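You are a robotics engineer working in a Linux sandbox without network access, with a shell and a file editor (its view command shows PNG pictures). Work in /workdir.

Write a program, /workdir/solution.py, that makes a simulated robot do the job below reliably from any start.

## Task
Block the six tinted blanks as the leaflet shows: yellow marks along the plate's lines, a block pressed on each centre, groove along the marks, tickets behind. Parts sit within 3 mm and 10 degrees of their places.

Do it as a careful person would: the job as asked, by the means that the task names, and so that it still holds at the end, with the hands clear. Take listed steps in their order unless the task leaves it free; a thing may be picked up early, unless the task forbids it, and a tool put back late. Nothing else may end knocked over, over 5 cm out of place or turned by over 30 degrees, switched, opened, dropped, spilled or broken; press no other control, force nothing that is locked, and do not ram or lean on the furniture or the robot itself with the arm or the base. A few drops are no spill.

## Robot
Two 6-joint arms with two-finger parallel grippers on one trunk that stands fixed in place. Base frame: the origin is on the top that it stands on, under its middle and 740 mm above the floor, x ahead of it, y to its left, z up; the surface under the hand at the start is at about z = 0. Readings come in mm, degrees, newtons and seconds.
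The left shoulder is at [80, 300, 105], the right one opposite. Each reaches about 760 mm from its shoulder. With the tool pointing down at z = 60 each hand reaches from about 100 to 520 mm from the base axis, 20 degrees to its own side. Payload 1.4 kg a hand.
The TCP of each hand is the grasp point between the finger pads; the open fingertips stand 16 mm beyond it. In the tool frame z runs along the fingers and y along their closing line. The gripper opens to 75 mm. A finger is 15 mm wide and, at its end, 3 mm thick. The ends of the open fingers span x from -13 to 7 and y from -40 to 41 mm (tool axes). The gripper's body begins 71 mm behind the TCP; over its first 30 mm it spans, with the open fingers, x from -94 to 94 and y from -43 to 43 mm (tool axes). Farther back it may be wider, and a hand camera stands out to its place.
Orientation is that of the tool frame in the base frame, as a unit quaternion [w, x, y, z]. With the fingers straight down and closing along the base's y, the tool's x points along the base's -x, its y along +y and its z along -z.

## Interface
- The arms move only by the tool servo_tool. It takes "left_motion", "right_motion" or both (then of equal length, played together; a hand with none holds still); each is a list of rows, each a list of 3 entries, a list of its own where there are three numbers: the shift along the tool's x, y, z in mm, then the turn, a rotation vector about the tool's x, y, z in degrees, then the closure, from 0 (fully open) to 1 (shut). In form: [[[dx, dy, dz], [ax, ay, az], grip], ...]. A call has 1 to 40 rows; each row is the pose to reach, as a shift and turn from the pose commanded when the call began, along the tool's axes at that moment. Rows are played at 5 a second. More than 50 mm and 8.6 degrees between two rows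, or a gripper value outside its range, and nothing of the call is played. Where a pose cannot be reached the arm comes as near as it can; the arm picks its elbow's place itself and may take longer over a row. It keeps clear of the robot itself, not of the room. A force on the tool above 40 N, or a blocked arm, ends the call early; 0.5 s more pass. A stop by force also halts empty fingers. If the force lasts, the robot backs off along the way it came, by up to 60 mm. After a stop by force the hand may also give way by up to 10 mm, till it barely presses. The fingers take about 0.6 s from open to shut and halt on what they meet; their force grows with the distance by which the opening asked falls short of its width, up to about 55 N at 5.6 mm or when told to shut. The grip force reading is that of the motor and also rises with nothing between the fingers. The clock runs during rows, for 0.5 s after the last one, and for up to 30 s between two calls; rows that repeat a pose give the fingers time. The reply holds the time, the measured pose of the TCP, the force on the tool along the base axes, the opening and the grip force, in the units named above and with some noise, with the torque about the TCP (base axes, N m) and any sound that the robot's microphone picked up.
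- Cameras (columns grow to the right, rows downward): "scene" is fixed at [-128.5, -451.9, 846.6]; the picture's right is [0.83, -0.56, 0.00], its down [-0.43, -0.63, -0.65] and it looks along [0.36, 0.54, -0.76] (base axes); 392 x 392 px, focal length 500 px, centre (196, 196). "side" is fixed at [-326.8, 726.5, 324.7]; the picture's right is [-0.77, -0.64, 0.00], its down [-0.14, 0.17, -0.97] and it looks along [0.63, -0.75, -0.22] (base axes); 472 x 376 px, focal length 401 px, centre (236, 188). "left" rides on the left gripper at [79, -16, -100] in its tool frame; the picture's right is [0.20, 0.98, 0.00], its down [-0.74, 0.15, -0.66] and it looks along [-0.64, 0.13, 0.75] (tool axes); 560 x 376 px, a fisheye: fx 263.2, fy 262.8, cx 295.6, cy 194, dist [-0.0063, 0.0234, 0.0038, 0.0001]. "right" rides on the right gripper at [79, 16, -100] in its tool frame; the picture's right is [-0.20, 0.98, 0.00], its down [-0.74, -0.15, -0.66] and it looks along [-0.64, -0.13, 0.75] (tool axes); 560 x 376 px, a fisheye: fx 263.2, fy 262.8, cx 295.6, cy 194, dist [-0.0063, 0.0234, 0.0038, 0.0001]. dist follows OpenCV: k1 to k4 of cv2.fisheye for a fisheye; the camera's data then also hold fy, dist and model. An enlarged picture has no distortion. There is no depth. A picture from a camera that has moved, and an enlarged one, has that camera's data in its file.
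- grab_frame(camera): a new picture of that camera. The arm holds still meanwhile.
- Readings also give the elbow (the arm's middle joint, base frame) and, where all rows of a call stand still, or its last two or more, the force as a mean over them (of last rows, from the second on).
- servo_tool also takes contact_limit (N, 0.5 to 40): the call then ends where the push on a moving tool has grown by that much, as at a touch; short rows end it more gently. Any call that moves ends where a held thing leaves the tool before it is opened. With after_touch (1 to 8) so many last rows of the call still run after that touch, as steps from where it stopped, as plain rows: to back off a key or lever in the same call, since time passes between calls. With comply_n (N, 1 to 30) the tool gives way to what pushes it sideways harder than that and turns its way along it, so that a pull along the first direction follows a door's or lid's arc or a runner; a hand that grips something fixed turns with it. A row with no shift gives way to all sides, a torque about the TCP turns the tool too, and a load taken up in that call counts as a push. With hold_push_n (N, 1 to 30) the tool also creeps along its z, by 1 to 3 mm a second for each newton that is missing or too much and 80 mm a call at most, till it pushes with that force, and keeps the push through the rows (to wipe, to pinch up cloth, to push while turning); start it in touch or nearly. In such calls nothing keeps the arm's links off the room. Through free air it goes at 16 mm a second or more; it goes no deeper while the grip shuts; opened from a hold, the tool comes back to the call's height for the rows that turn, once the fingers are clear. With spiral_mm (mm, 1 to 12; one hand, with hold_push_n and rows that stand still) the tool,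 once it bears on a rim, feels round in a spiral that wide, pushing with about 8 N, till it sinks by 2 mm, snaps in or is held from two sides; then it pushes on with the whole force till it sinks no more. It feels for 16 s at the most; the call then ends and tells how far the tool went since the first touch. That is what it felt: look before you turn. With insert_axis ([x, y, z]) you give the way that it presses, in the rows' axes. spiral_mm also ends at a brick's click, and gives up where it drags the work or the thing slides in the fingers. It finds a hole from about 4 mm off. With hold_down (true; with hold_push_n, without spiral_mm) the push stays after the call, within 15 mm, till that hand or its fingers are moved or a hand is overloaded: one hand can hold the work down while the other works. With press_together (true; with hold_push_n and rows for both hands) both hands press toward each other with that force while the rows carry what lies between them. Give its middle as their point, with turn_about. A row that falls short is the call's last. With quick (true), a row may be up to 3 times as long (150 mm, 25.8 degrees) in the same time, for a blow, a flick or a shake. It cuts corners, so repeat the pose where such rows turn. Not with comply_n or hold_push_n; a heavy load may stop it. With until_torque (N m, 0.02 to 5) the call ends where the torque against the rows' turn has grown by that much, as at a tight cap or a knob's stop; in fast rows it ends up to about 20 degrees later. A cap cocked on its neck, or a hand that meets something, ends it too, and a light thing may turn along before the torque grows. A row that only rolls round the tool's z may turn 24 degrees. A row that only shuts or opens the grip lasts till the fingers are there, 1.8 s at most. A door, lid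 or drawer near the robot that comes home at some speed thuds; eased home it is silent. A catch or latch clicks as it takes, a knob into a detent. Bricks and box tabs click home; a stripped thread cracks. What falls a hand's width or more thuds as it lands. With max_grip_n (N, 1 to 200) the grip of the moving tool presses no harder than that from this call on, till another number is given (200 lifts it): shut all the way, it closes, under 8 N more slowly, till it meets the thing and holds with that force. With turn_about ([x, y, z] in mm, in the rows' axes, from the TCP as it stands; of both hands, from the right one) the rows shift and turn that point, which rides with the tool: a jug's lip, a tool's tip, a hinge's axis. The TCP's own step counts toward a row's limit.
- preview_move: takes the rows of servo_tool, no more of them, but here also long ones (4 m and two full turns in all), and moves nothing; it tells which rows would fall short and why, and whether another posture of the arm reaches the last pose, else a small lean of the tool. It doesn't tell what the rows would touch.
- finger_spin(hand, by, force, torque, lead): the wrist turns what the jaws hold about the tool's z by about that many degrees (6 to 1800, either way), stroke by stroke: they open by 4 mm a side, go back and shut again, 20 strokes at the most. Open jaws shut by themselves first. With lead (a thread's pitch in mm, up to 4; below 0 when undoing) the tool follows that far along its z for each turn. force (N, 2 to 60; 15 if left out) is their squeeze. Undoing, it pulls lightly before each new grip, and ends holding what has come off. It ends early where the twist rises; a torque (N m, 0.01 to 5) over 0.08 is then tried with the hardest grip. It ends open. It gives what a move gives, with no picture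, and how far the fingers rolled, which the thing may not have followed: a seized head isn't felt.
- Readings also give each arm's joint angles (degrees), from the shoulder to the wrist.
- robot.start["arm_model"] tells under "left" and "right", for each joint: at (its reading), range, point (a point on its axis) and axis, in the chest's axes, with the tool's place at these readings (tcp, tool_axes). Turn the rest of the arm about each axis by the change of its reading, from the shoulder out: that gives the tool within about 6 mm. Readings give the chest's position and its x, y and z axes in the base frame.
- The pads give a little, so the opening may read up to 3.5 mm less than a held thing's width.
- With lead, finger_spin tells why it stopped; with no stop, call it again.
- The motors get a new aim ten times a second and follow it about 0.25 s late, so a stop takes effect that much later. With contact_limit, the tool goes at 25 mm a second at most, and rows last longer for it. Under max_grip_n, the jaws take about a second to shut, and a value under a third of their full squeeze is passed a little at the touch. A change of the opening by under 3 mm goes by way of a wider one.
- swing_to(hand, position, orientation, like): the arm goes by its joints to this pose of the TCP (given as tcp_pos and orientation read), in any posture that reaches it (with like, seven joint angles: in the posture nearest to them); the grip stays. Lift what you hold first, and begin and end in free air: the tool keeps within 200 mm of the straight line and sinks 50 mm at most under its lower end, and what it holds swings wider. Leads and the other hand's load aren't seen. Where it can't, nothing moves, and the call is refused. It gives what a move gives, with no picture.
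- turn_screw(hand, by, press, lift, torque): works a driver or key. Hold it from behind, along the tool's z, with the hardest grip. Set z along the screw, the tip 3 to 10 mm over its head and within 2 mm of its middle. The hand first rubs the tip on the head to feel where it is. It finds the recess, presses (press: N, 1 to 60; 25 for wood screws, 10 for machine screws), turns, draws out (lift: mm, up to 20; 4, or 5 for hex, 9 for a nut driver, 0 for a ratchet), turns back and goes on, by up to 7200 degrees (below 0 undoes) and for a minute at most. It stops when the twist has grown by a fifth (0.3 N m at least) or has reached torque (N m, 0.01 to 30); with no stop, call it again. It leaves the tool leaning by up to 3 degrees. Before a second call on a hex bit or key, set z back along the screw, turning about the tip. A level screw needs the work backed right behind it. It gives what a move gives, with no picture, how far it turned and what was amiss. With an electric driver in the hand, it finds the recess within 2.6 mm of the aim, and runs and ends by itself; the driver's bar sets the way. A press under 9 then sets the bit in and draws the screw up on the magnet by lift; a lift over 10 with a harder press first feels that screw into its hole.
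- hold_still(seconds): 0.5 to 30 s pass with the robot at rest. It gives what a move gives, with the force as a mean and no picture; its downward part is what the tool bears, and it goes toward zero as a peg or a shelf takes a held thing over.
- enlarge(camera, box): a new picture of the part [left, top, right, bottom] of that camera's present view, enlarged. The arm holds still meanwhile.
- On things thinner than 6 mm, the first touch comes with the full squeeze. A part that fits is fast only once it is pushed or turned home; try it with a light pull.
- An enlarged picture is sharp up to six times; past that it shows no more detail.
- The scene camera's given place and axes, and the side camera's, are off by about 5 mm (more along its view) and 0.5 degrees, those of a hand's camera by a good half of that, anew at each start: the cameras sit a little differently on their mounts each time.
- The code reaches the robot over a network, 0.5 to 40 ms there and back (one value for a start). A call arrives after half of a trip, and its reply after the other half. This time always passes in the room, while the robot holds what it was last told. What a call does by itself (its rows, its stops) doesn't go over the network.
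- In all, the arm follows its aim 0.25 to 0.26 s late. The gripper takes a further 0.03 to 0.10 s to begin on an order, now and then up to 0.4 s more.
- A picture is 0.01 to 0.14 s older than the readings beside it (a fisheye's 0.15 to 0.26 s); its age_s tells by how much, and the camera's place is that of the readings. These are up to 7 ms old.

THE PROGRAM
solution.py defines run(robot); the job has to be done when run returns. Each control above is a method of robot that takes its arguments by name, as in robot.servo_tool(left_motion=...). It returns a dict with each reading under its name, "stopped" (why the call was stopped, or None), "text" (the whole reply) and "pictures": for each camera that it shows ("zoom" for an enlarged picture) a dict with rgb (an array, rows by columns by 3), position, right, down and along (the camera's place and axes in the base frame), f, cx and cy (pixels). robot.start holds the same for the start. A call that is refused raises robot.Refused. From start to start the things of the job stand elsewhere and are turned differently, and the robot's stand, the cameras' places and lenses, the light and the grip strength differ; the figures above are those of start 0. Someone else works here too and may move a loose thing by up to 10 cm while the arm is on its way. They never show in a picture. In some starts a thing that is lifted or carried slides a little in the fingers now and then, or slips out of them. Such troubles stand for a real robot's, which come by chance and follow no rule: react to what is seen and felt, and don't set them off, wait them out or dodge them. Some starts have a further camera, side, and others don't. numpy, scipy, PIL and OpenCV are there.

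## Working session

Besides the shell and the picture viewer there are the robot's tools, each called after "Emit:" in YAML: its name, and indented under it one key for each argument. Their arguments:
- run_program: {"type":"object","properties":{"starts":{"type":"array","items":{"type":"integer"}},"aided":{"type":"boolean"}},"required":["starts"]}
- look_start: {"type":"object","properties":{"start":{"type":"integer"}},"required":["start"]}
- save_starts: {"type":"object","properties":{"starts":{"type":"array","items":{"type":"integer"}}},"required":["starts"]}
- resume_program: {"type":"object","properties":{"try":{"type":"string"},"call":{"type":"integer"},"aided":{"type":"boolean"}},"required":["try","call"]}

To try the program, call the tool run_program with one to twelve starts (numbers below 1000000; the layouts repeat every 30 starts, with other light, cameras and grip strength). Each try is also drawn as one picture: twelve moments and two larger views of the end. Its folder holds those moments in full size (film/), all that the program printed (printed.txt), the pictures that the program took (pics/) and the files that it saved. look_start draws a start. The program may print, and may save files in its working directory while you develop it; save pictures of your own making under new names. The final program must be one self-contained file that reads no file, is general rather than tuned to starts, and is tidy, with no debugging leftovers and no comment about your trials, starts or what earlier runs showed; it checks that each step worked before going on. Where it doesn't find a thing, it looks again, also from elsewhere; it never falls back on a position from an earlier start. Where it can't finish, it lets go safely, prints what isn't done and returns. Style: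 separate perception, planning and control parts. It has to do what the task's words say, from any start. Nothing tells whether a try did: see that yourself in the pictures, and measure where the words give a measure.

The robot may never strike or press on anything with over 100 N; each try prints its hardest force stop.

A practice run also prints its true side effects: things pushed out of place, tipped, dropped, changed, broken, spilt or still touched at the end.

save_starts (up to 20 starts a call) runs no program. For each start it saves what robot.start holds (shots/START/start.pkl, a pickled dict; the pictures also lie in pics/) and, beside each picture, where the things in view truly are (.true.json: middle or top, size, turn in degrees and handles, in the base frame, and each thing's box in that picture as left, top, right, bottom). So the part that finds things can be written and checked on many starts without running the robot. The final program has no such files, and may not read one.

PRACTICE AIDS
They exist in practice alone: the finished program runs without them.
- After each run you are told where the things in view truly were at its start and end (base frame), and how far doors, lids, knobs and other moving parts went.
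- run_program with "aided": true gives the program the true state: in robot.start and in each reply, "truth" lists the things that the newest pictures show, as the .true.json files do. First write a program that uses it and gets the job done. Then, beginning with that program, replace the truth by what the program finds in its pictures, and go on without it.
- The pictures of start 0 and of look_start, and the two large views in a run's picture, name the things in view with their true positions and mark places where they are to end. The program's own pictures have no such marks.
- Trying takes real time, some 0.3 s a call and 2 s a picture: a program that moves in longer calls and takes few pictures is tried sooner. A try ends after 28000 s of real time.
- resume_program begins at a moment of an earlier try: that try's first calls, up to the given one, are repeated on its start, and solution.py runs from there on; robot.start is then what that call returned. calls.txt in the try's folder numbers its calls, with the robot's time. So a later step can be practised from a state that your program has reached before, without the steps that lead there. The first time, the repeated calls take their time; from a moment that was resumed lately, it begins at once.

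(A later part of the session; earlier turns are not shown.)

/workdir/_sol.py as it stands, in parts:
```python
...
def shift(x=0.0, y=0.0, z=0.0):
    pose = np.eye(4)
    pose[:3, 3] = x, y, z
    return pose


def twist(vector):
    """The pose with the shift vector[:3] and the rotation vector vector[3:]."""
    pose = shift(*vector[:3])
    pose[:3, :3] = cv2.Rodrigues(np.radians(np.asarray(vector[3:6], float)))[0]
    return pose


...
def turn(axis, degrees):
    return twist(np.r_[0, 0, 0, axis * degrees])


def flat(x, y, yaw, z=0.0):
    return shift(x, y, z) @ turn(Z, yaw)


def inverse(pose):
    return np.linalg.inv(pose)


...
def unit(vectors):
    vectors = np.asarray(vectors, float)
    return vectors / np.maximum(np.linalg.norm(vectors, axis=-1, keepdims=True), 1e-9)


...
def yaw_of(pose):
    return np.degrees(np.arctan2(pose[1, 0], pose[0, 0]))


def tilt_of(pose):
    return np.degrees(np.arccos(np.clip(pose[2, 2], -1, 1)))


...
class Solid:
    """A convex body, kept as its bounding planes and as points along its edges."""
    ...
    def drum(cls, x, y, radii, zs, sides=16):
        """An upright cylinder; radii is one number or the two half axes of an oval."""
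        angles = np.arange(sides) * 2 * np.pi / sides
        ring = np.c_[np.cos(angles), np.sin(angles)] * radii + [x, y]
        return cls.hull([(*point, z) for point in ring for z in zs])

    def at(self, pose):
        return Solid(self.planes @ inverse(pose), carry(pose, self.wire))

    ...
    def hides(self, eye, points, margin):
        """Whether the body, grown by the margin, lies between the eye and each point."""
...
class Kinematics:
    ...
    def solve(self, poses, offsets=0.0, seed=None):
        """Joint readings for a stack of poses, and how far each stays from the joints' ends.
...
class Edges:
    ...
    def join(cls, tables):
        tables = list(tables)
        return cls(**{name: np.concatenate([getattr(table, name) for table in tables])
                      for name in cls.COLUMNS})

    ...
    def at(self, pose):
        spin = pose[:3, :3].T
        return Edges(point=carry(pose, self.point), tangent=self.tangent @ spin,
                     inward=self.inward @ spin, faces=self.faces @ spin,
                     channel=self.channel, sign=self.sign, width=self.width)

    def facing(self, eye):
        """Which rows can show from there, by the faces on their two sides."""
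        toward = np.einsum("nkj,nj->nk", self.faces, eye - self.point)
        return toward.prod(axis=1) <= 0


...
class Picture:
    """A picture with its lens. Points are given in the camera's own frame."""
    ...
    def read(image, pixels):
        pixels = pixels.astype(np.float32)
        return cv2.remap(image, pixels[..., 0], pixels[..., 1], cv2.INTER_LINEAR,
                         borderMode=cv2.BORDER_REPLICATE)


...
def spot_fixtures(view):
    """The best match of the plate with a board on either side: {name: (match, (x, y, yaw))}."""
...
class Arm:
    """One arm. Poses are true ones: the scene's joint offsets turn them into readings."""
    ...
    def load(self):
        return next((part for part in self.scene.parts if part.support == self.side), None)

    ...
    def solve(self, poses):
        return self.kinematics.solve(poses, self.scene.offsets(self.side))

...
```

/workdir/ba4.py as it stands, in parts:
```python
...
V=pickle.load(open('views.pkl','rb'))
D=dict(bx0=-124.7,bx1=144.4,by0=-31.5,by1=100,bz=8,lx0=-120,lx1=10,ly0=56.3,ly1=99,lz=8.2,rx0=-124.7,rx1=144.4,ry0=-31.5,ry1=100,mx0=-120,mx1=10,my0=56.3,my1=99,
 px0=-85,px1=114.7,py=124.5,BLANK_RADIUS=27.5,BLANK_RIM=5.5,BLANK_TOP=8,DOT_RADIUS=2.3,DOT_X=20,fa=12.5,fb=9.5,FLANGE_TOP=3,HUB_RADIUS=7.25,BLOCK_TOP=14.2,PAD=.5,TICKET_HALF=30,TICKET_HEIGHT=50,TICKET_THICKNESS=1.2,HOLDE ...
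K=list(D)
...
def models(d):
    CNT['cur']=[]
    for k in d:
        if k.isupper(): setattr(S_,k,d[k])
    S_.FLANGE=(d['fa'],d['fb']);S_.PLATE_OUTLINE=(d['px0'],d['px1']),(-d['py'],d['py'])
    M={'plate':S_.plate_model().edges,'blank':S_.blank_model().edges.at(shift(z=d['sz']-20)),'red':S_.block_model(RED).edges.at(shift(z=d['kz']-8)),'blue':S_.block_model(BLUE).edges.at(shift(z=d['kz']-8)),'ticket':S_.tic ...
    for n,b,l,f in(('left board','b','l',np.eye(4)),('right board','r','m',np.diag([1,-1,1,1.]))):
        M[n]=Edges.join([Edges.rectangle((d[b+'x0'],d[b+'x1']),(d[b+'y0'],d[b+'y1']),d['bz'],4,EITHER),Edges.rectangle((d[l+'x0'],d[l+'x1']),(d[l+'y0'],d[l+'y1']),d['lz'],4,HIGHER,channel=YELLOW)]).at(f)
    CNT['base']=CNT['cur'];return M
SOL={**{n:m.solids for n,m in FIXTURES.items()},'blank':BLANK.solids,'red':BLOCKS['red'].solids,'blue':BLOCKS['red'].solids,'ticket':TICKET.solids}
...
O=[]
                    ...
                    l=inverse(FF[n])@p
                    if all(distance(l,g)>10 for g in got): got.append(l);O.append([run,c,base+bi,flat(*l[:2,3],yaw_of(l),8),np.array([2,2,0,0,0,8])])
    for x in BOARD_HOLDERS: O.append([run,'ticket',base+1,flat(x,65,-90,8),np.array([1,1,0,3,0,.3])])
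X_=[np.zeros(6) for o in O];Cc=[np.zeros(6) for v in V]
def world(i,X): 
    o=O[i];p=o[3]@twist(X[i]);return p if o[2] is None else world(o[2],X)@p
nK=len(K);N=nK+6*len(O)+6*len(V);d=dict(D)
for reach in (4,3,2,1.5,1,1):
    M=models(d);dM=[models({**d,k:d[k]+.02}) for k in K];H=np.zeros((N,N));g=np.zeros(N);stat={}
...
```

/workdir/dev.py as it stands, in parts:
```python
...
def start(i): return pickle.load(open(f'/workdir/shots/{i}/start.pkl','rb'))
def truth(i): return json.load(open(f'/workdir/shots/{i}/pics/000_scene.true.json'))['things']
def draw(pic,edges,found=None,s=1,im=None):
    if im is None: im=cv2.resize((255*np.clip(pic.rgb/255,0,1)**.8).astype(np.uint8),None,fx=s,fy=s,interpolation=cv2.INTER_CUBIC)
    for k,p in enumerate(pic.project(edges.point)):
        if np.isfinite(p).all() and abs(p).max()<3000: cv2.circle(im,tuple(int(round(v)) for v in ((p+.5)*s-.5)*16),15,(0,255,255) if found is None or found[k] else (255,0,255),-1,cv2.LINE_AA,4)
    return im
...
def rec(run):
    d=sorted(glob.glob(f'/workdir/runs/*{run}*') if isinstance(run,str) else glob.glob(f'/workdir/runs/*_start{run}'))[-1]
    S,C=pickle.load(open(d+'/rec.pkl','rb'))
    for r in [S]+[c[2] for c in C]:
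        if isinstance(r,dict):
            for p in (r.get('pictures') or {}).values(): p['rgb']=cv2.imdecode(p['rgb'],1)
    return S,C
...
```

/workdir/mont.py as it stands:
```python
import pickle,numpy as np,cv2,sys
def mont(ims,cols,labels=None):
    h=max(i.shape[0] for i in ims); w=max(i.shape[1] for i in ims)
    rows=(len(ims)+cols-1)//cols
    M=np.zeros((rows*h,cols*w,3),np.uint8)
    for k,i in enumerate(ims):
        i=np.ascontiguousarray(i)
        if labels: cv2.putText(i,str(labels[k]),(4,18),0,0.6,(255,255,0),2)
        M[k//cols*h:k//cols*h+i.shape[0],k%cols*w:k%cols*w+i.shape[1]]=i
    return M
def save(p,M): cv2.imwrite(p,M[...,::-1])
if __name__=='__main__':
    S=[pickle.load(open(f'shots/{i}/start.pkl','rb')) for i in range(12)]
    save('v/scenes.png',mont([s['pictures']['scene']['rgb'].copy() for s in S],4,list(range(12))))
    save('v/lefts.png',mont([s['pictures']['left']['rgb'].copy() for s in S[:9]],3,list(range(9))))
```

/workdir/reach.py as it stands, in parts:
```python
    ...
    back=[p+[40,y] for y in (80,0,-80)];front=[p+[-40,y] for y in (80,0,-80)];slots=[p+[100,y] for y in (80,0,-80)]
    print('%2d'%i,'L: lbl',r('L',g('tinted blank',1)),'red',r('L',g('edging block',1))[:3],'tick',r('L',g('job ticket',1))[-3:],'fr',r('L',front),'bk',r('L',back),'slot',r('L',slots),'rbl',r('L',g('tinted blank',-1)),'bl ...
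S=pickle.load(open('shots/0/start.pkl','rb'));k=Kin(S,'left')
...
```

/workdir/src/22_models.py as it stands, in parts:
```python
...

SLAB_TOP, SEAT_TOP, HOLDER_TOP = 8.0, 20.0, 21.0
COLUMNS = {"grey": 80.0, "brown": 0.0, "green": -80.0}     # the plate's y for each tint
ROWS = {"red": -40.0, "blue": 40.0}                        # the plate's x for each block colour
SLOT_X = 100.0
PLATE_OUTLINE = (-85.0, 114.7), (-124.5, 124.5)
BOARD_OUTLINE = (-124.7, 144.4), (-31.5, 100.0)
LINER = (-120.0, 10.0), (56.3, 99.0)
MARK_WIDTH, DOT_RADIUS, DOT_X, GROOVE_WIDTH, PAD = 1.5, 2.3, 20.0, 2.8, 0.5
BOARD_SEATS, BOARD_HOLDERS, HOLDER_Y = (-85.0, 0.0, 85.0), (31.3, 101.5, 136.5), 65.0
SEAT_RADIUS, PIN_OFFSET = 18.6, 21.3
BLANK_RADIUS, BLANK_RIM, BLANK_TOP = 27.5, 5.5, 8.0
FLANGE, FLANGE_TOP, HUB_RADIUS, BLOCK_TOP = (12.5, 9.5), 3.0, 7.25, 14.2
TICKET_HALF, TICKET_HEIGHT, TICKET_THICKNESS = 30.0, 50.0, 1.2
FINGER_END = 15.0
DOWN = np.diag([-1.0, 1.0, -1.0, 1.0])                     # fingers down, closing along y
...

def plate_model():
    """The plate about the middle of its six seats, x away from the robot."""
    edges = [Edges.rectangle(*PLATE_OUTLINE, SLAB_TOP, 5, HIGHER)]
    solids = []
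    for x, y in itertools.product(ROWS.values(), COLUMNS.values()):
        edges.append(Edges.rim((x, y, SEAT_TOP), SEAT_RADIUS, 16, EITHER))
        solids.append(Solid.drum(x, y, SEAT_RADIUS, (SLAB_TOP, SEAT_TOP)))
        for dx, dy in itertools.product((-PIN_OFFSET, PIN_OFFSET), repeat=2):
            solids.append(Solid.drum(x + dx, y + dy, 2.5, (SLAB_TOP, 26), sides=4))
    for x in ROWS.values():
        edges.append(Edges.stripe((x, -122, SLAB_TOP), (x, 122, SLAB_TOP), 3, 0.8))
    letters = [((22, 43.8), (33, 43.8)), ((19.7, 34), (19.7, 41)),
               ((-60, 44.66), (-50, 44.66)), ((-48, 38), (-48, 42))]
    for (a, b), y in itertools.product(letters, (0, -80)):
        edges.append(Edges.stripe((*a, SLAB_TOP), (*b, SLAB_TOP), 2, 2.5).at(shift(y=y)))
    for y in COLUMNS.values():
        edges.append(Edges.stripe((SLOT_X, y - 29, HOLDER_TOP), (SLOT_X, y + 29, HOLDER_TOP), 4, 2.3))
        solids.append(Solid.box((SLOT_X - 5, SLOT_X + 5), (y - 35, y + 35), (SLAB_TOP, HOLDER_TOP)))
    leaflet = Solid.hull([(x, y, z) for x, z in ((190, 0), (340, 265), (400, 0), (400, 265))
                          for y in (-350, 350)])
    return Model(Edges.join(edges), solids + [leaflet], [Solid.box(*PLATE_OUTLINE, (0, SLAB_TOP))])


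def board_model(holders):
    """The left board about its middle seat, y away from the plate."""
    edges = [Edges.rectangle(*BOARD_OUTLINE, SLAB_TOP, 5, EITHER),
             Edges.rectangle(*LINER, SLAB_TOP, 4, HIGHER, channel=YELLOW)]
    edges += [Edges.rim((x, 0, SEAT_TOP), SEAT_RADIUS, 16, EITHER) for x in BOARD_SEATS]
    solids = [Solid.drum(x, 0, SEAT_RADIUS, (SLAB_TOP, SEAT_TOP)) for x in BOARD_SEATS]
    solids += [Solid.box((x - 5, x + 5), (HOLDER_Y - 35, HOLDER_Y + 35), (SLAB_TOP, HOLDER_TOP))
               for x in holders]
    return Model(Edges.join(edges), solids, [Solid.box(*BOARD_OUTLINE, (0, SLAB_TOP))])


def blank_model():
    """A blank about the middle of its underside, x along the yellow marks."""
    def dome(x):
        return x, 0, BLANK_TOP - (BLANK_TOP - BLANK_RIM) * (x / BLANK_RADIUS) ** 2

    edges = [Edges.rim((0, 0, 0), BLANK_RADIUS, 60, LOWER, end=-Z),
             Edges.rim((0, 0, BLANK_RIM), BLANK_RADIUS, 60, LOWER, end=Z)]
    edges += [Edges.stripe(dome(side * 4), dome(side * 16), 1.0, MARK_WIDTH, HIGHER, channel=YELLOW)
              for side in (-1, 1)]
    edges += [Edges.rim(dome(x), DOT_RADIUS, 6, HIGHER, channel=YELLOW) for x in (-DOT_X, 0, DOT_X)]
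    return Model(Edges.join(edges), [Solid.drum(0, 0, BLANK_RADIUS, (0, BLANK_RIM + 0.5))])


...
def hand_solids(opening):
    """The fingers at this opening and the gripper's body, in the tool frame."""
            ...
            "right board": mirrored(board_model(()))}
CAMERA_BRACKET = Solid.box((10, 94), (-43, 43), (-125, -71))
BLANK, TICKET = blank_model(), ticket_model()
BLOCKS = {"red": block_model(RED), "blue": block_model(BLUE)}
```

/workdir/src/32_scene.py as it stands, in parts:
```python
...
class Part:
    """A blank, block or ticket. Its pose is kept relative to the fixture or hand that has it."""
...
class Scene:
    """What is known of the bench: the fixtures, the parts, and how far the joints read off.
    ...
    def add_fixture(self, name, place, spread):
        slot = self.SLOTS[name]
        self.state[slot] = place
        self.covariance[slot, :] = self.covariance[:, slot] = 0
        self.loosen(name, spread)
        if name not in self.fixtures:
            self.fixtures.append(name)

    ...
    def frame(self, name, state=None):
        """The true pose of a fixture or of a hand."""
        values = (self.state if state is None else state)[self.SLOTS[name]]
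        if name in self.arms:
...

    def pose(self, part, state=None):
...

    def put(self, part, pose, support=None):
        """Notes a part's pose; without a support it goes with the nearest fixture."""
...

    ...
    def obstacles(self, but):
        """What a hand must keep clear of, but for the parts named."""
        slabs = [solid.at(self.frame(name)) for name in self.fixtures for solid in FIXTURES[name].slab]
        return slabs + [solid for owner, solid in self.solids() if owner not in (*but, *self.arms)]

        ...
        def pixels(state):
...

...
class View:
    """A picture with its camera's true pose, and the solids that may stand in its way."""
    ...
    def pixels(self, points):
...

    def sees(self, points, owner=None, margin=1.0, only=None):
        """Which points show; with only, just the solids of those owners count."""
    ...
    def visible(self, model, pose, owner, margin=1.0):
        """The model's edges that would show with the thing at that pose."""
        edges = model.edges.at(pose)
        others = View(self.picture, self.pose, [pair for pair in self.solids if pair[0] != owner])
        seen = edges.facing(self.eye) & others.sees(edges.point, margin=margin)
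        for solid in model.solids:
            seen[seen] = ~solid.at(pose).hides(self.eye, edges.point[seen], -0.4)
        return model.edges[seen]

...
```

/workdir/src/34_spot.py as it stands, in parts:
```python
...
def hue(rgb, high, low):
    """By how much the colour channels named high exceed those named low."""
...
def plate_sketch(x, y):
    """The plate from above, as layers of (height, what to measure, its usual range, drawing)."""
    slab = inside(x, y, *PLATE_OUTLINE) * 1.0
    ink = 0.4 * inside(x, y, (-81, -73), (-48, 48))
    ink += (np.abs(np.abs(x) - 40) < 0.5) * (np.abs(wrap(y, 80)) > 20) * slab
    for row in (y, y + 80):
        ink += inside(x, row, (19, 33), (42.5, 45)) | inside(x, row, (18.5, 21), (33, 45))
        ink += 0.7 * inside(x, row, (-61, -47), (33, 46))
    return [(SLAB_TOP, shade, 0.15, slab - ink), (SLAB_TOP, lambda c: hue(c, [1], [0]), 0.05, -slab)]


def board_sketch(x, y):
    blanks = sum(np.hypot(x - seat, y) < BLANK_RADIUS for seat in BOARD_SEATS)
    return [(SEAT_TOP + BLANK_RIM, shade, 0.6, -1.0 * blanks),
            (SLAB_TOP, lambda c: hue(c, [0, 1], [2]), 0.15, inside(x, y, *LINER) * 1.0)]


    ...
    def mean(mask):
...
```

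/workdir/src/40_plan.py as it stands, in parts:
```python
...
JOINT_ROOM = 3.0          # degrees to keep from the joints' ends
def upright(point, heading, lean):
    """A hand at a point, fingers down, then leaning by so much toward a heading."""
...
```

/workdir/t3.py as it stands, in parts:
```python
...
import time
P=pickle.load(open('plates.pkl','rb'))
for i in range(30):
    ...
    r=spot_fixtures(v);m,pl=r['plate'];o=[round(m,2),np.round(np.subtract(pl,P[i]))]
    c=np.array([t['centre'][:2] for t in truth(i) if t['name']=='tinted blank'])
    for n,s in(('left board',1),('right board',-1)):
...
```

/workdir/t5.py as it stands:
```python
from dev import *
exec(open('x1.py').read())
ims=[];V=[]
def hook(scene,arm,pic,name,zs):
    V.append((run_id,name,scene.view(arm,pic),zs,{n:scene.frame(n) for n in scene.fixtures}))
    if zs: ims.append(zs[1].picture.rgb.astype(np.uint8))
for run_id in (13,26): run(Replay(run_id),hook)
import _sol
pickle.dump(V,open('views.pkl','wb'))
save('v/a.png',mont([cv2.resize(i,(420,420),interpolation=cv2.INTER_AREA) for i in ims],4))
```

```bash
cd /workdir && python3 - <<'E'
s=open('src/22_models.py').read()
a=s.index("SLAB_TOP, SEAT_TOP, HOLDER_TOP =");b=s.index("TICKET_HALF, TICKET_HEIGHT")
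s=s[:a]+'''COLUMNS = {"grey": 80.0, "brown": 0.0, "green": -80.0}     # the plate's y for each tint
ROWS = {"red": -40.0, "blue": 40.0}                        # the plate's x for each block colour
PLATE_OUTLINE = (-85.0, 114.8), (-125.0, 125.0)
PLATE_TOP, PLATE_SEAT_TOP, PIN_TOP, SLOT_TOP = 10.0, 22.0, 28.0, 23.0
SEAT_RADIUS, PIN_OFFSET, SLOT_X = 18.6, 21.3, 100.0
BOARD_OUTLINE, LINER = ((-124.5, 144.8), (-31.7, 99.7)), ((-120.0, 10.0), (55.9, 98.2))
BOARD_TOP, LINER_TOP, BOARD_SEAT_TOP, HOLDER_TOP = 7.7, 9.3, 20.0, 21.0
BOARD_SEATS, BOARD_HOLDERS, HOLDER_Y = (-85.0, 0.0, 85.0), (31.3, 101.5, 136.5), 65.0
BLANK_RADIUS, BLANK_RIM, BLANK_TOP = 27.4, 5.7, 8.6
MARK_WIDTH, DOT_RADIUS, DOT_X = 1.5, 2.3, 20.0
FLANGE, PAD, FLANGE_TOP = (12.4, 9.4), 1.0, 3.0
HUB_RADIUS, BLOCK_TOP, GROOVE_WIDTH = 7.5, 13.6, 2.8
'''+s[b:]
a=s.index("def plate_model");b=s.index("def board_model");c=s.index("def blank_model")
p=s[a:b].replace("SLAB_TOP","PLATE_TOP").replace("SEAT_TOP","PLATE_SEAT_TOP").replace("HOLDER_TOP","SLOT_TOP").replace("PLATE_TOP, 26)","PLATE_TOP, PIN_TOP)")
q=s[b:c].replace("*LINER, SLAB_TOP","*LINER, LINER_TOP").replace("SLAB_TOP","BOARD_TOP").replace(" SEAT_TOP"," BOARD_SEAT_TOP")
s=s[:a]+p+q+s[c:]
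s=s.replace("TICKET_THICKNESS = 30.0, 50.0, 1.2","TICKET_THICKNESS = 30.0, 50.0, 1.1")
open('src/22_models.py','w').write(s)
s=open('src/34_spot.py').read()
s=s.replace("[(SLAB_TOP, shade, 0.15, slab - ink), (SLAB_TOP,","[(PLATE_TOP, shade, 0.15, slab - ink), (PLATE_TOP,").replace("(SLAB_TOP, lambda c: hue(c, [0, 1]","(LINER_TOP, lambda c: hue(c, [0, 1]").replace("SEAT_TOP","BOARD_SEAT_TOP").replace("SLAB_TOP","LINER_TOP")
open('src/34_spot.py','w').write(s)
E
sed -i 's/SLAB_TOP/PLATE_TOP/' src/32_scene.py x1.py
python3 - <<'E'
s=open('/workdir/ba4.py').read()
s=s.replace("bz=8,","bz=7.7,").replace("lz=8.2","lz=9.3").replace("HOLDER_TOP=21,","SLOT_TOP=23,PLATE_SEAT_TOP=22,SEAT_RADIUS=18.6,").replace("kz=8.5","kz=9.3").replace("d['kz']-8","d['kz']-9.3").replace("yaw_of(l),8)","yaw_of(l),9.3)").replace("py=124.5","py=125").replace("BLANK_TOP=8,","BLANK_TOP=8.6,").replace("BLOCK_TOP=14.2","BLOCK_TOP=13.6").replace("HUB_RADIUS=7.25","HUB_RADIUS=7.5").replace("(4,3,2,1.5,1,1)","(2.5,1.5,1,1)")
s+='''
ims=[]
for vi in (2,6,11,15):
    run,name,v,zs,FF=V[vi];w=zs[1];objs=[i for i,o in enumerate(O) if o[0]==run];corr=FF['plate']@inverse(world(objs[0],X_));M=models(d)
    sol=[(i,s.at(corr@world(i,X_))) for i in objs for s in SOL[O[i][1]]];vw=View(w.picture,w.pose@twist(Cc[vi]),sol)
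    for i in objs:
        if O[i][1] in('red','blue'):
            e=M[O[i][1]].at(corr@world(i,X_));m=e.facing(vw.eye)&vw.sees(e.point,i,1.);c=(vw.pixels(e.point).mean(0)*3).astype(int)
            if c.min()>170 and c.max()<1510: ims.append(draw(w.picture,e[m].at(vw.to_camera),None,3)[c[1]-170:c[1]+170,c[0]-170:c[0]+170])
save('v/a.png',mont(ims[:8],4))
'''
open('/workdir/ba4.py','w').write(s)
E
python3 t5.py >/dev/null; python3 ba4.py
```

```text
{'plate': 0.18, 'left board': 0.28, 'right board': 0.47, 'blank': 0.34, 'red': 0.49, 'blue': 0.62, 'ticket': 1.1}
{'plate': 0.17, 'left board': 0.15, 'right board': 0.15, 'blank': 0.19, 'red': 0.24, 'blue': 0.26, 'ticket': 0.26}
{'plate': 0.18, 'left board': 0.13, 'right board': 0.15, 'blank': 0.17, 'red': 0.2, 'blue': 0.2, 'ticket': 0.15}
{'plate': 0.17, 'left board': 0.13, 'right board': 0.15, 'blank': 0.17, 'red': 0.18, 'blue': 0.18, 'ticket': 0.12}
bx0=-124.49(0.05) bx1=144.71(0.11) by0=-31.63(0.03) by1=99.77(0.05) bz=7.55(0.08) lx0=-120.04(0.07) lx1=10.09(0.05) ly0=55.81(0.04) ly1=98.11(0.06) lz=9.50(0.09) rx0=-124.46(0.06) rx1=144.83(0.08) ry0=-31.72(0.03) ry1=99.32(0.05) mx0=-120.09(0.06) mx1=10.00(0.04) my0=55.86(0.04) my1=98.11(0.05) px0=-84.93(0.04) px1=114.77(0.08) py=124.95(0.04) BLANK_RADIUS=27.31(0.01) BLANK_RIM=5.30(0.06) BLANK_TOP=8.80(0.05) DOT_RADIUS=2.29(0.01) DOT_X=20.03(0.02) fa=12.26(0.02) fb=9.32(0.02) FLANGE_TOP=2.83(1.00) HUB_RADIUS=7.45(0.02) BLOCK_TOP=13.30(1.00) PAD=1.50(1.00) TICKET_HALF=30.00(0.04) TICKET_HEIGHT=47.96(0.30) TICKET_THICKNESS=1.07(0.23) SLOT_TOP=23.20(0.24) PLATE_SEAT_TOP=22.07(0.05) SEAT_RADIUS=18.53(0.03) SLOT_X=99.99(0.20) sz=20.13(0.08) kz=9.84(1.00)
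[ 0.11 -0.48  0.   -2.73  0.    0.05]
[ 0.05 -0.66  0.   -2.86  0.    0.04]
[-0.25  0.06  0.   -2.54  0.   -0.07]
[ 0.05 -0.41  0.   -2.64  0.   -0.03]
[ 0.12 -0.69  0.   -2.61  0.   -0.02]
[ 0.07 -0.18  0.   -2.94  0.    0.02]
[[-0.1, -1.1, 0.3], [0.8, -1.4, 0.7], [0.2, -0.2, 1.2], [-0.6, -0.5, 0.3], [-0.8, -0.2, 0.8], [0.3, -2.0, -0.0], [0.5, -1.1, 0.0], [-0.5, -0.8, 0.1], [0.1, -0.1, 0.2], [-1.4, -0.3, -0.3], [-0.7, -0.1, -0.2], [-0.1, -1.2, 0.2], [-0.7, -0.4, 0.2], [0.5, -0.1, 0.7], [0.9, 0.4, -0.1], [0.5, -0.8, 0.6], [-0.3, -0.3, 0.1], [0.0, -0.2, 0.3]]
```

View /workdir/v/a.png

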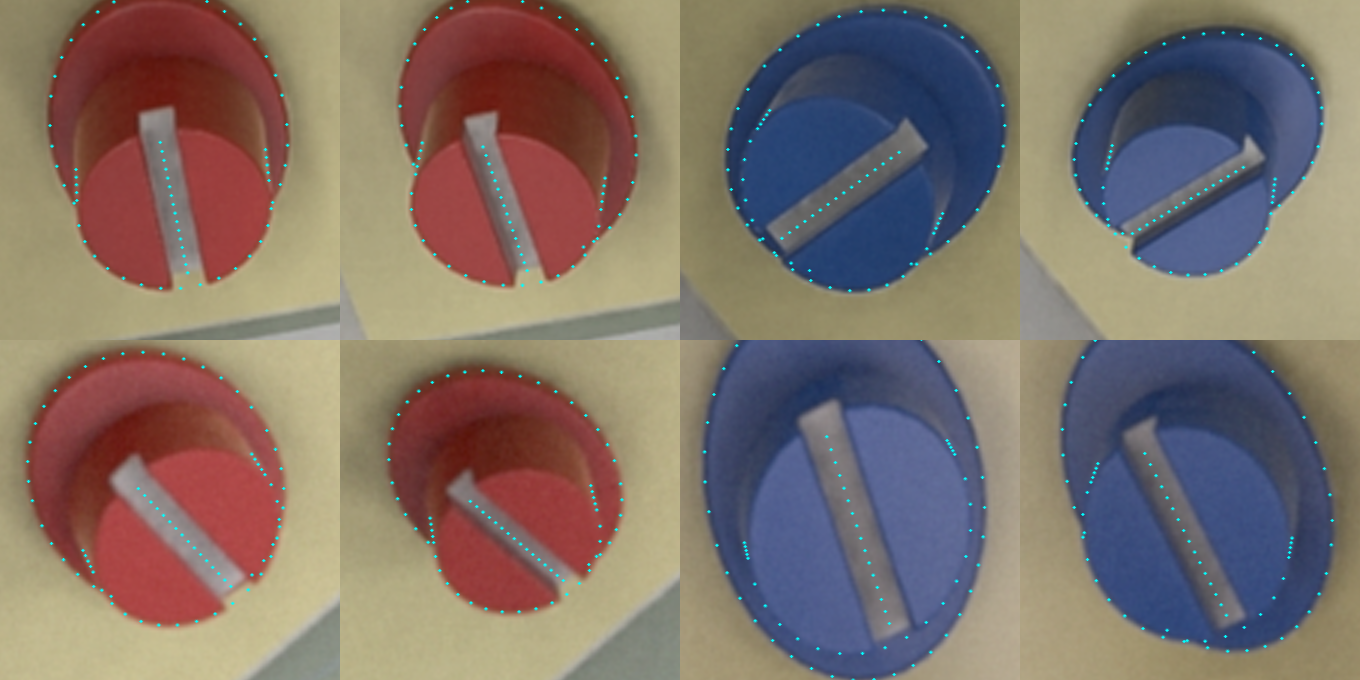

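```bash
cd /workdir && python3 - <<'E'
s=open('src/22_models.py').read()
s=s.replace("BLANK_RADIUS, BLANK_RIM, BLANK_TOP = 27.4, 5.7, 8.6\nMARK_WIDTH, DOT_RADIUS, DOT_X = 1.5, 2.3, 20.0","BLANK_RADIUS, BLANK_RIM, BLANK_TOP = 27.35, 5.3, 8.0\nMARK_TOP, MARK_WIDTH, DOT_RADIUS, DOT_X = 8.8, 1.5, 2.3, 20.0")
s=s.replace("return x, 0, BLANK_TOP - (BLANK_TOP","return x, 0, MARK_TOP - (BLANK_TOP")
s=s.replace("(12.4, 9.4), 1.0, 3.0","(12.35, 9.35), 1.8, 3.3").replace("7.5, 13.6, 2.8","7.45, 13.8, 2.8").replace("7.7, 9.3, 20.0","7.6, 9.4, 20.0").replace("SEAT_RADIUS, PIN_OFFSET, SLOT_X = 18.6","SEAT_RADIUS, PIN_OFFSET, SLOT_X = 18.55")
s=s.replace("CAMERA_BRACKET =","ROBOT_FOOT = Solid.drum(0, 0, 50, (0, 150))\nCAMERA_BRACKET =")
open('src/22_models.py','w').write(s)
s=open('src/32_scene.py').read()
s=s.replace('''        for solid in model.solids:
            seen[seen] = ~solid.at(pose).hides(self.eye, edges.point[seen], -0.4)
''','''        outline = edges.faces.any(axis=(1, 2))[:, None]     # shows only with none of the thing behind
        ends = edges.point + 25 * outline * unit(edges.point - self.eye)
        for solid in model.solids:
            seen[seen] = ~solid.at(pose).hides(self.eye, ends[seen], -0.4)
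''')
s=s.replace('''        return slabs + [solid for owner''','''        feet = [ROBOT_FOOT] + [ROBOT_FOOT.at(shift(*arm.kinematics.base[:2])) for arm in self.arms.values()]
        return slabs + feet + [solid for owner''')
open('src/32_scene.py','w').write(s)
E
cat >> src/40_plan.py <<'E'


@dataclass
class Handling:
    """How a kind of part is held. Heights are over the part's underside."""

    width: float             # between the pads
    opening: float           # of the fingers, to go round it
    squeeze: float           # newtons
    contact: float           # height of the middle of the pads' touch
    tips: float              # height of the fingertips
    headings: tuple          # of the hand about the part, each with its cost
    offsets: tuple = (0,)    # along the part's x


HANDLING = {
    "blank": Handling(55.0, 67.0, 30.0, 2.7, -6.0, tuple(
        (quarter + skew, abs(skew) / 8) for quarter in range(0, 360, 90) for skew in (0, -8, 8))),
    "block": Handling(15.0, 28.0, 55.0, 10.0, 5.5, tuple((heading, 0) for heading in range(0, 360, 15))),
    "ticket": Handling(1.1, 14.0, 30.0, 41.0, 32.0, ((0, 0), (180, 0)), (0, -10, 10, -20, 20)),
}
HOVER = 25.0


@dataclass
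class Plan:
    cost: float
    arm: object
    grip: np.ndarray         # the hand in the part's frame
    flip: np.ndarray         # the part in its place's frame


@lru_cache(maxsize=None)
def grips(kind):
    """The ways to hold a kind of part: the hand's poses in the part's frame, and their costs."""
    how, poses, costs = HANDLING[kind], [], []
    for (heading, cost), offset, lean in itertools.product(how.headings, how.offsets, range(-15, 36, 5)):
        across = lean / 15 if kind == "block" else -1.0
        sine, cosine = np.sin(np.radians(lean)), np.cos(np.radians(lean))
        corner = max((7 - across) * sine, (-5 - across) * sine)
        along = FINGER_END - (how.contact - how.tips - corner) / cosine
        poses.append(upright((offset, 0, how.contact), heading, lean) @ shift(-across, 0, -along))
        costs.append(cost + abs(offset) / 10 + (lean / (14 if lean > 0 else 7)) ** 2)
    return np.array(poses), np.array(costs)


def reach_costs(arm, poses):
    """What it costs an arm to work at each pose and to hover over it; infinite out of reach."""
    room = np.minimum(arm.solve(poses)[1], arm.solve(shift(z=HOVER) @ poses)[1])
    return np.where(room > JOINT_ROOM, np.maximum(0, 8 - room) / 4, np.inf)


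def crowding_cost(pose, opening, obstacles):
    """What it costs to have a hand at a pose among the obstacles; infinite if they touch."""
    gap = np.inf
    for solid in hand_solids(opening) + [CAMERA_BRACKET]:
        solid = solid.at(pose)
        low, high = solid.wire.min(axis=0) - 10, solid.wire.max(axis=0) + 10
        for other in obstacles:
            if (other.wire.max(axis=0) > low).all() and (other.wire.min(axis=0) < high).all():
                gap = min(gap, solid.gap(other))
    return np.maximum(0, 8 - gap) ** 2 / 8 if gap > 1.5 else np.inf


def plan_transfer(scene, part, goal, arms, ignore=()):
    """The cheapest way to take a part from where it is to a goal, or None."""
    source, how = scene.pose(part), HANDLING[part.kind]
    poses, costs = grips(part.kind)
    flips = [np.eye(4)] if part.kind == "ticket" else [np.eye(4), turn(Z, 180)]
    options = []
    for arm in arms:
        picking = costs + reach_costs(arm, source @ poses) + (0 if arm.side == "left" else 1)
        usable = np.isfinite(picking)
        for flip in flips if usable.any() else ():
            total = picking[usable] + reach_costs(arm, goal @ flip @ poses[usable])
            options += [Plan(cost, arm, grip, flip) for cost, grip in zip(total, poses[usable])]
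    obstacles, best = scene.obstacles(but=(part, *ignore)), None
    for plan in sorted(options, key=lambda plan: plan.cost):
        if plan.cost >= (best.cost if best else np.inf):
            break
        for pose in (source, goal @ plan.flip):
            plan.cost += crowding_cost(pose @ plan.grip, how.opening, obstacles)
        if plan.cost < (best.cost if best else np.inf):
            best = plan
    return best
E
cat > t7.py <<'E'
from dev import *
import time
P=pickle.load(open('plates.pkl','rb'));P[15]=(350,85,0)
class R: pass
def build(i):
    r=R();r.start=start(i);sc=Scene();arms=[Arm(r,s,sc) for s in('left','right')];T=truth(i)
    B=np.array([t['centre'][:2] for t in T if t['name']=='tinted blank']);pl=spot_fixtures(View(*(lambda p:(p,p.pose))(Picture(r.start['pictures']['scene'])),[]))
    off=np.mean([B[(B[:,1]-pl['plate'][1][1])*s>0].mean(0)-pl[n][1][:2] for n,s in(('left board',1),('right board',-1))],0)
    sc.add_fixture('plate',(*(np.add(pl['plate'][1][:2] if i!=26 else P[26][:2],off)),0),(1,1,1))
    for n,s in(('left board',1),('right board',-1)):
        b=B[(B[:,1]-sc.state[1])*s>0];b=b[b[:,0].argsort()];d=b[2]-b[0];sc.add_fixture(n,(*b[1],np.degrees(np.arctan2(d[1],d[0]))),(1,1,1))
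    for t in T:
        k={'tinted blank':'blank','edging block':'block','job ticket':'ticket'}.get(t['name'])
        if not k: continue
        n='left board' if t['centre'][1]>sc.state[1] else 'right board';p=flat(*t['centre'][:2],t['yaw'],t['foot_top_z'][0]);x=(inverse(sc.frame(n))@p)[0,3]
        if k=='blank': c=(('grey','brown','green') if n[0]=='l' else ('brown','green','grey'))[int(round(x/85))+1];m=BLANK
        elif k=='block': c='red' if n[0]=='l' else 'blue';m=BLOCKS[c]
        else: c=('green','grey','brown')[np.abs(np.array(BOARD_HOLDERS)-x).argmin()];m=TICKET
        q=Part(k,c,m,n,None);sc.put(q,p,n);sc.parts.append(q)
    return sc,arms
def desc(p): return '---' if p is None else f"{p.arm.side[0]}{180-tilt_of(p.grip):.0f}/{p.cost:.0f}"
for i in map(int,sys.argv[1:]) if len(sys.argv)>1 else range(30):
    sc,arms=build(i);pl=sc.frame('plate');o=[];t=time.time()
    for kind in('blank','block','ticket'):
        for col in(COLUMNS if kind!='block' else ROWS):
            ps=[p for p in sc.parts if p.kind==kind and p.colour==col];ps.sort(key=lambda p:p.support)
            G=[pl@flat(x,COLUMNS[col],90,22) for x in ROWS.values()] if kind=='blank' else [pl@flat(ROWS[col],y,90,30) for y in COLUMNS.values()] if kind=='block' else [pl@flat(100,COLUMNS[col],-90,10)]
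            M=[[plan_transfer(sc,p,g,arms) for g in G] for p in ps]
            a,b=linear_sum_assignment([[m.cost**2 if m else 1e6 for m in r] for r in M])
            o.append(('x' if kind=='blank' and b[0] else '')+','.join(desc(M[j][k]) for j,k in zip(a,b)))
            for j,k in zip(a,b): sc.put(ps[j],G[k],'plate')
    print(i,*o,round(time.time()-t))
E
(python3 t7.py $(seq 0 14) > /tmp/a & python3 t7.py $(seq 15 29) > /tmp/b; wait; cat /tmp/a /tmp/b)
```

```text
0 l0/1,l15/3 l0/1,l0/1 xl5/1,l0/1 l0/0,l0/0,l0/0 l5/1,l5/2,r0/1 l0/0 l10/1 l20/2 8
1 xl0/1,r5/2 l0/1,r0/2 l0/1,r0/2 l0/0,l0/0,l5/1 r0/1,r0/1,r15/2 l0/0 l5/0 l15/1 8
2 l0/1,l0/1 l0/1,l0/1 l0/1,l0/1 l0/0,l0/0,l0/0 l0/0,l0/0,l0/0 l0/0 l0/0 l5/0 9
3 xl0/1,r20/4 l0/1,l5/1 xl5/1,r0/2 l0/0,l0/0,l0/0 l20/2,r0/1,r15/3 l0/0 l5/0 l15/2 7
4 xl0/1,r20/4 l0/1,l10/2 xl5/1,r0/2 l0/0,l0/0,l0/0 l25/3,r15/3,r0/1 l0/0 l10/1 l20/2 8
5 xl0/1,r5/2 l0/1,l0/1 xl5/1,l0/1 l0/0,l0/0,l0/0 l30/5,r0/1,r0/1 l0/0 l5/0 l15/1 10
6 l0/1,l0/1 l0/1,l0/1 l0/1,l0/1 l0/0,l0/0,l0/0 l0/0,l0/0,l0/0 l15/1 l20/2 l5/0 10
7 xl0/1,r20/4 l0/1,l0/1 l0/1,r5/2 l0/0,l0/0,l0/0 l25/3,r0/1,r15/3 l0/0 l10/1 l20/2 7
8 xl0/1,r20/4 l0/1,l10/1 xl5/1,r0/2 l0/0,l0/0,l0/0 l20/3,r0/1,r15/3 l0/0 l10/1 l20/2 8
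9 l0/1,l0/1 l0/1,l0/1 l0/1,l0/1 l0/0,l0/0,l0/0 l0/0,l0/0,l0/0 l0/0 l0/0 l0/0 12
10 l0/1,l0/1 l0/1,l0/1 l0/1,l0/1 l0/0,l0/0,l0/0 l0/0,l0/0,l0/0 l0/0 l5/0 l0/0 10
11 l0/1,l0/1 l0/1,l0/1 l0/1,l0/1 l0/0,l0/0,l0/0 l0/0,l0/0,l0/0 l0/0 l0/0 l5/0 10
12 xl0/1,r10/2 l0/1,l5/1 l0/1,r0/2 l0/0,l0/0,l0/0 l20/2,r10/2,r0/1 l0/0 l15/1 l25/3 9
13 l0/1,l0/1 l0/1,r30/6 l0/1,l0/1 l0/0,l0/0,l0/0 l0/0,l0/0,l0/0 l0/0 l0/0 l0/0 14
14 l0/1,l0/1 l0/1,l0/1 l0/1,l0/1 l0/0,l0/0,l0/0 l0/0,l0/0,l0/0 l0/0 l5/0 l0/0 9
15 xl0/1,r20/4 l0/1,l10/1 xl5/1,r0/2 l0/0,l0/0,l0/0 l20/2,r0/1,r15/3 l0/0 l10/1 l20/2 8
16 l0/1,l10/2 l0/1,l0/1 l0/1,l0/1 l0/0,l0/0,l0/0 l0/0,l0/0,l0/0 l0/0 l0/0 l5/0 8
17 l0/1,l0/1 l0/1,l0/1 l0/1,l0/1 l0/0,l0/0,l0/0 l0/0,l0/0,l0/0 l5/0 l10/1 l0/0 9
18 xl0/1,r15/3 l0/1,l0/1 l0/1,l0/1 l0/0,l0/0,l0/0 l0/0,l5/1,r0/1 l0/0 l0/0 l10/1 8
19 xl0/1,r20/4 l0/1,l10/1 xl5/1,r0/2 l0/0,l0/0,l0/0 l25/3,r0/1,r15/3 l0/0 l5/0 l15/2 7
20 xl0/1,r15/3 l0/1,l0/1 l0/1,l0/1 l0/0,l0/0,l0/0 l5/1,l5/1,r0/1 l0/0 l0/3 l10/1 8
21 l0/1,l0/1 l0/1,l0/1 l0/1,l0/1 l0/0,l0/0,l0/0 l0/0,l5/1,r0/1 l0/0 l0/0 l5/0 8
22 l0/1,l15/3 l0/1,l0/1 xl5/1,l0/1 l0/0,l0/0,l0/0 l20/2,l20/2,r0/1 l0/0 l10/1 l20/2 8
23 l0/1,l0/1 l0/1,l0/1 l0/1,l0/1 l0/0,l0/0,l0/0 l0/0,l0/0,l0/0 l0/0 l0/0 l5/0 9
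24 xl0/1,r10/2 l0/1,l10/1 l0/1,r0/2 l0/0,l0/0,l0/0 l25/3,r0/1,r10/2 l0/0 l15/1 l25/3 12
25 xl0/1,r5/2 l0/1,l0/1 l0/1,r0/2 l0/0,l0/0,l0/0 r0/1,r0/1,r15/2 l0/0 l5/0 l15/1 9
26 xl0/1,r20/4 l0/1,l5/1 xl5/1,l5/2 l0/0,l0/0,l10/3 l5/1,l20/2,r0/1 l0/0 l10/1 l15/2 9
27 xl0/1,r20/4 l0/1,l10/1 l0/1,r5/2 l0/0,l0/0,l0/0 l25/3,r0/1,r15/3 l0/0 l5/1 l15/2 8
28 xl0/1,r10/2 l0/1,l0/1 l0/1,l10/1 l0/0,l0/0,l0/0 l15/1,r0/1,r10/2 l0/0 l15/1 l25/3 10
29 xl0/1,r20/4 l0/1,l5/1 xl5/1,r0/2 l0/0,l0/0,l0/0 l20/2,r0/1,r15/3 l0/0 l10/1 l20/2 8
```

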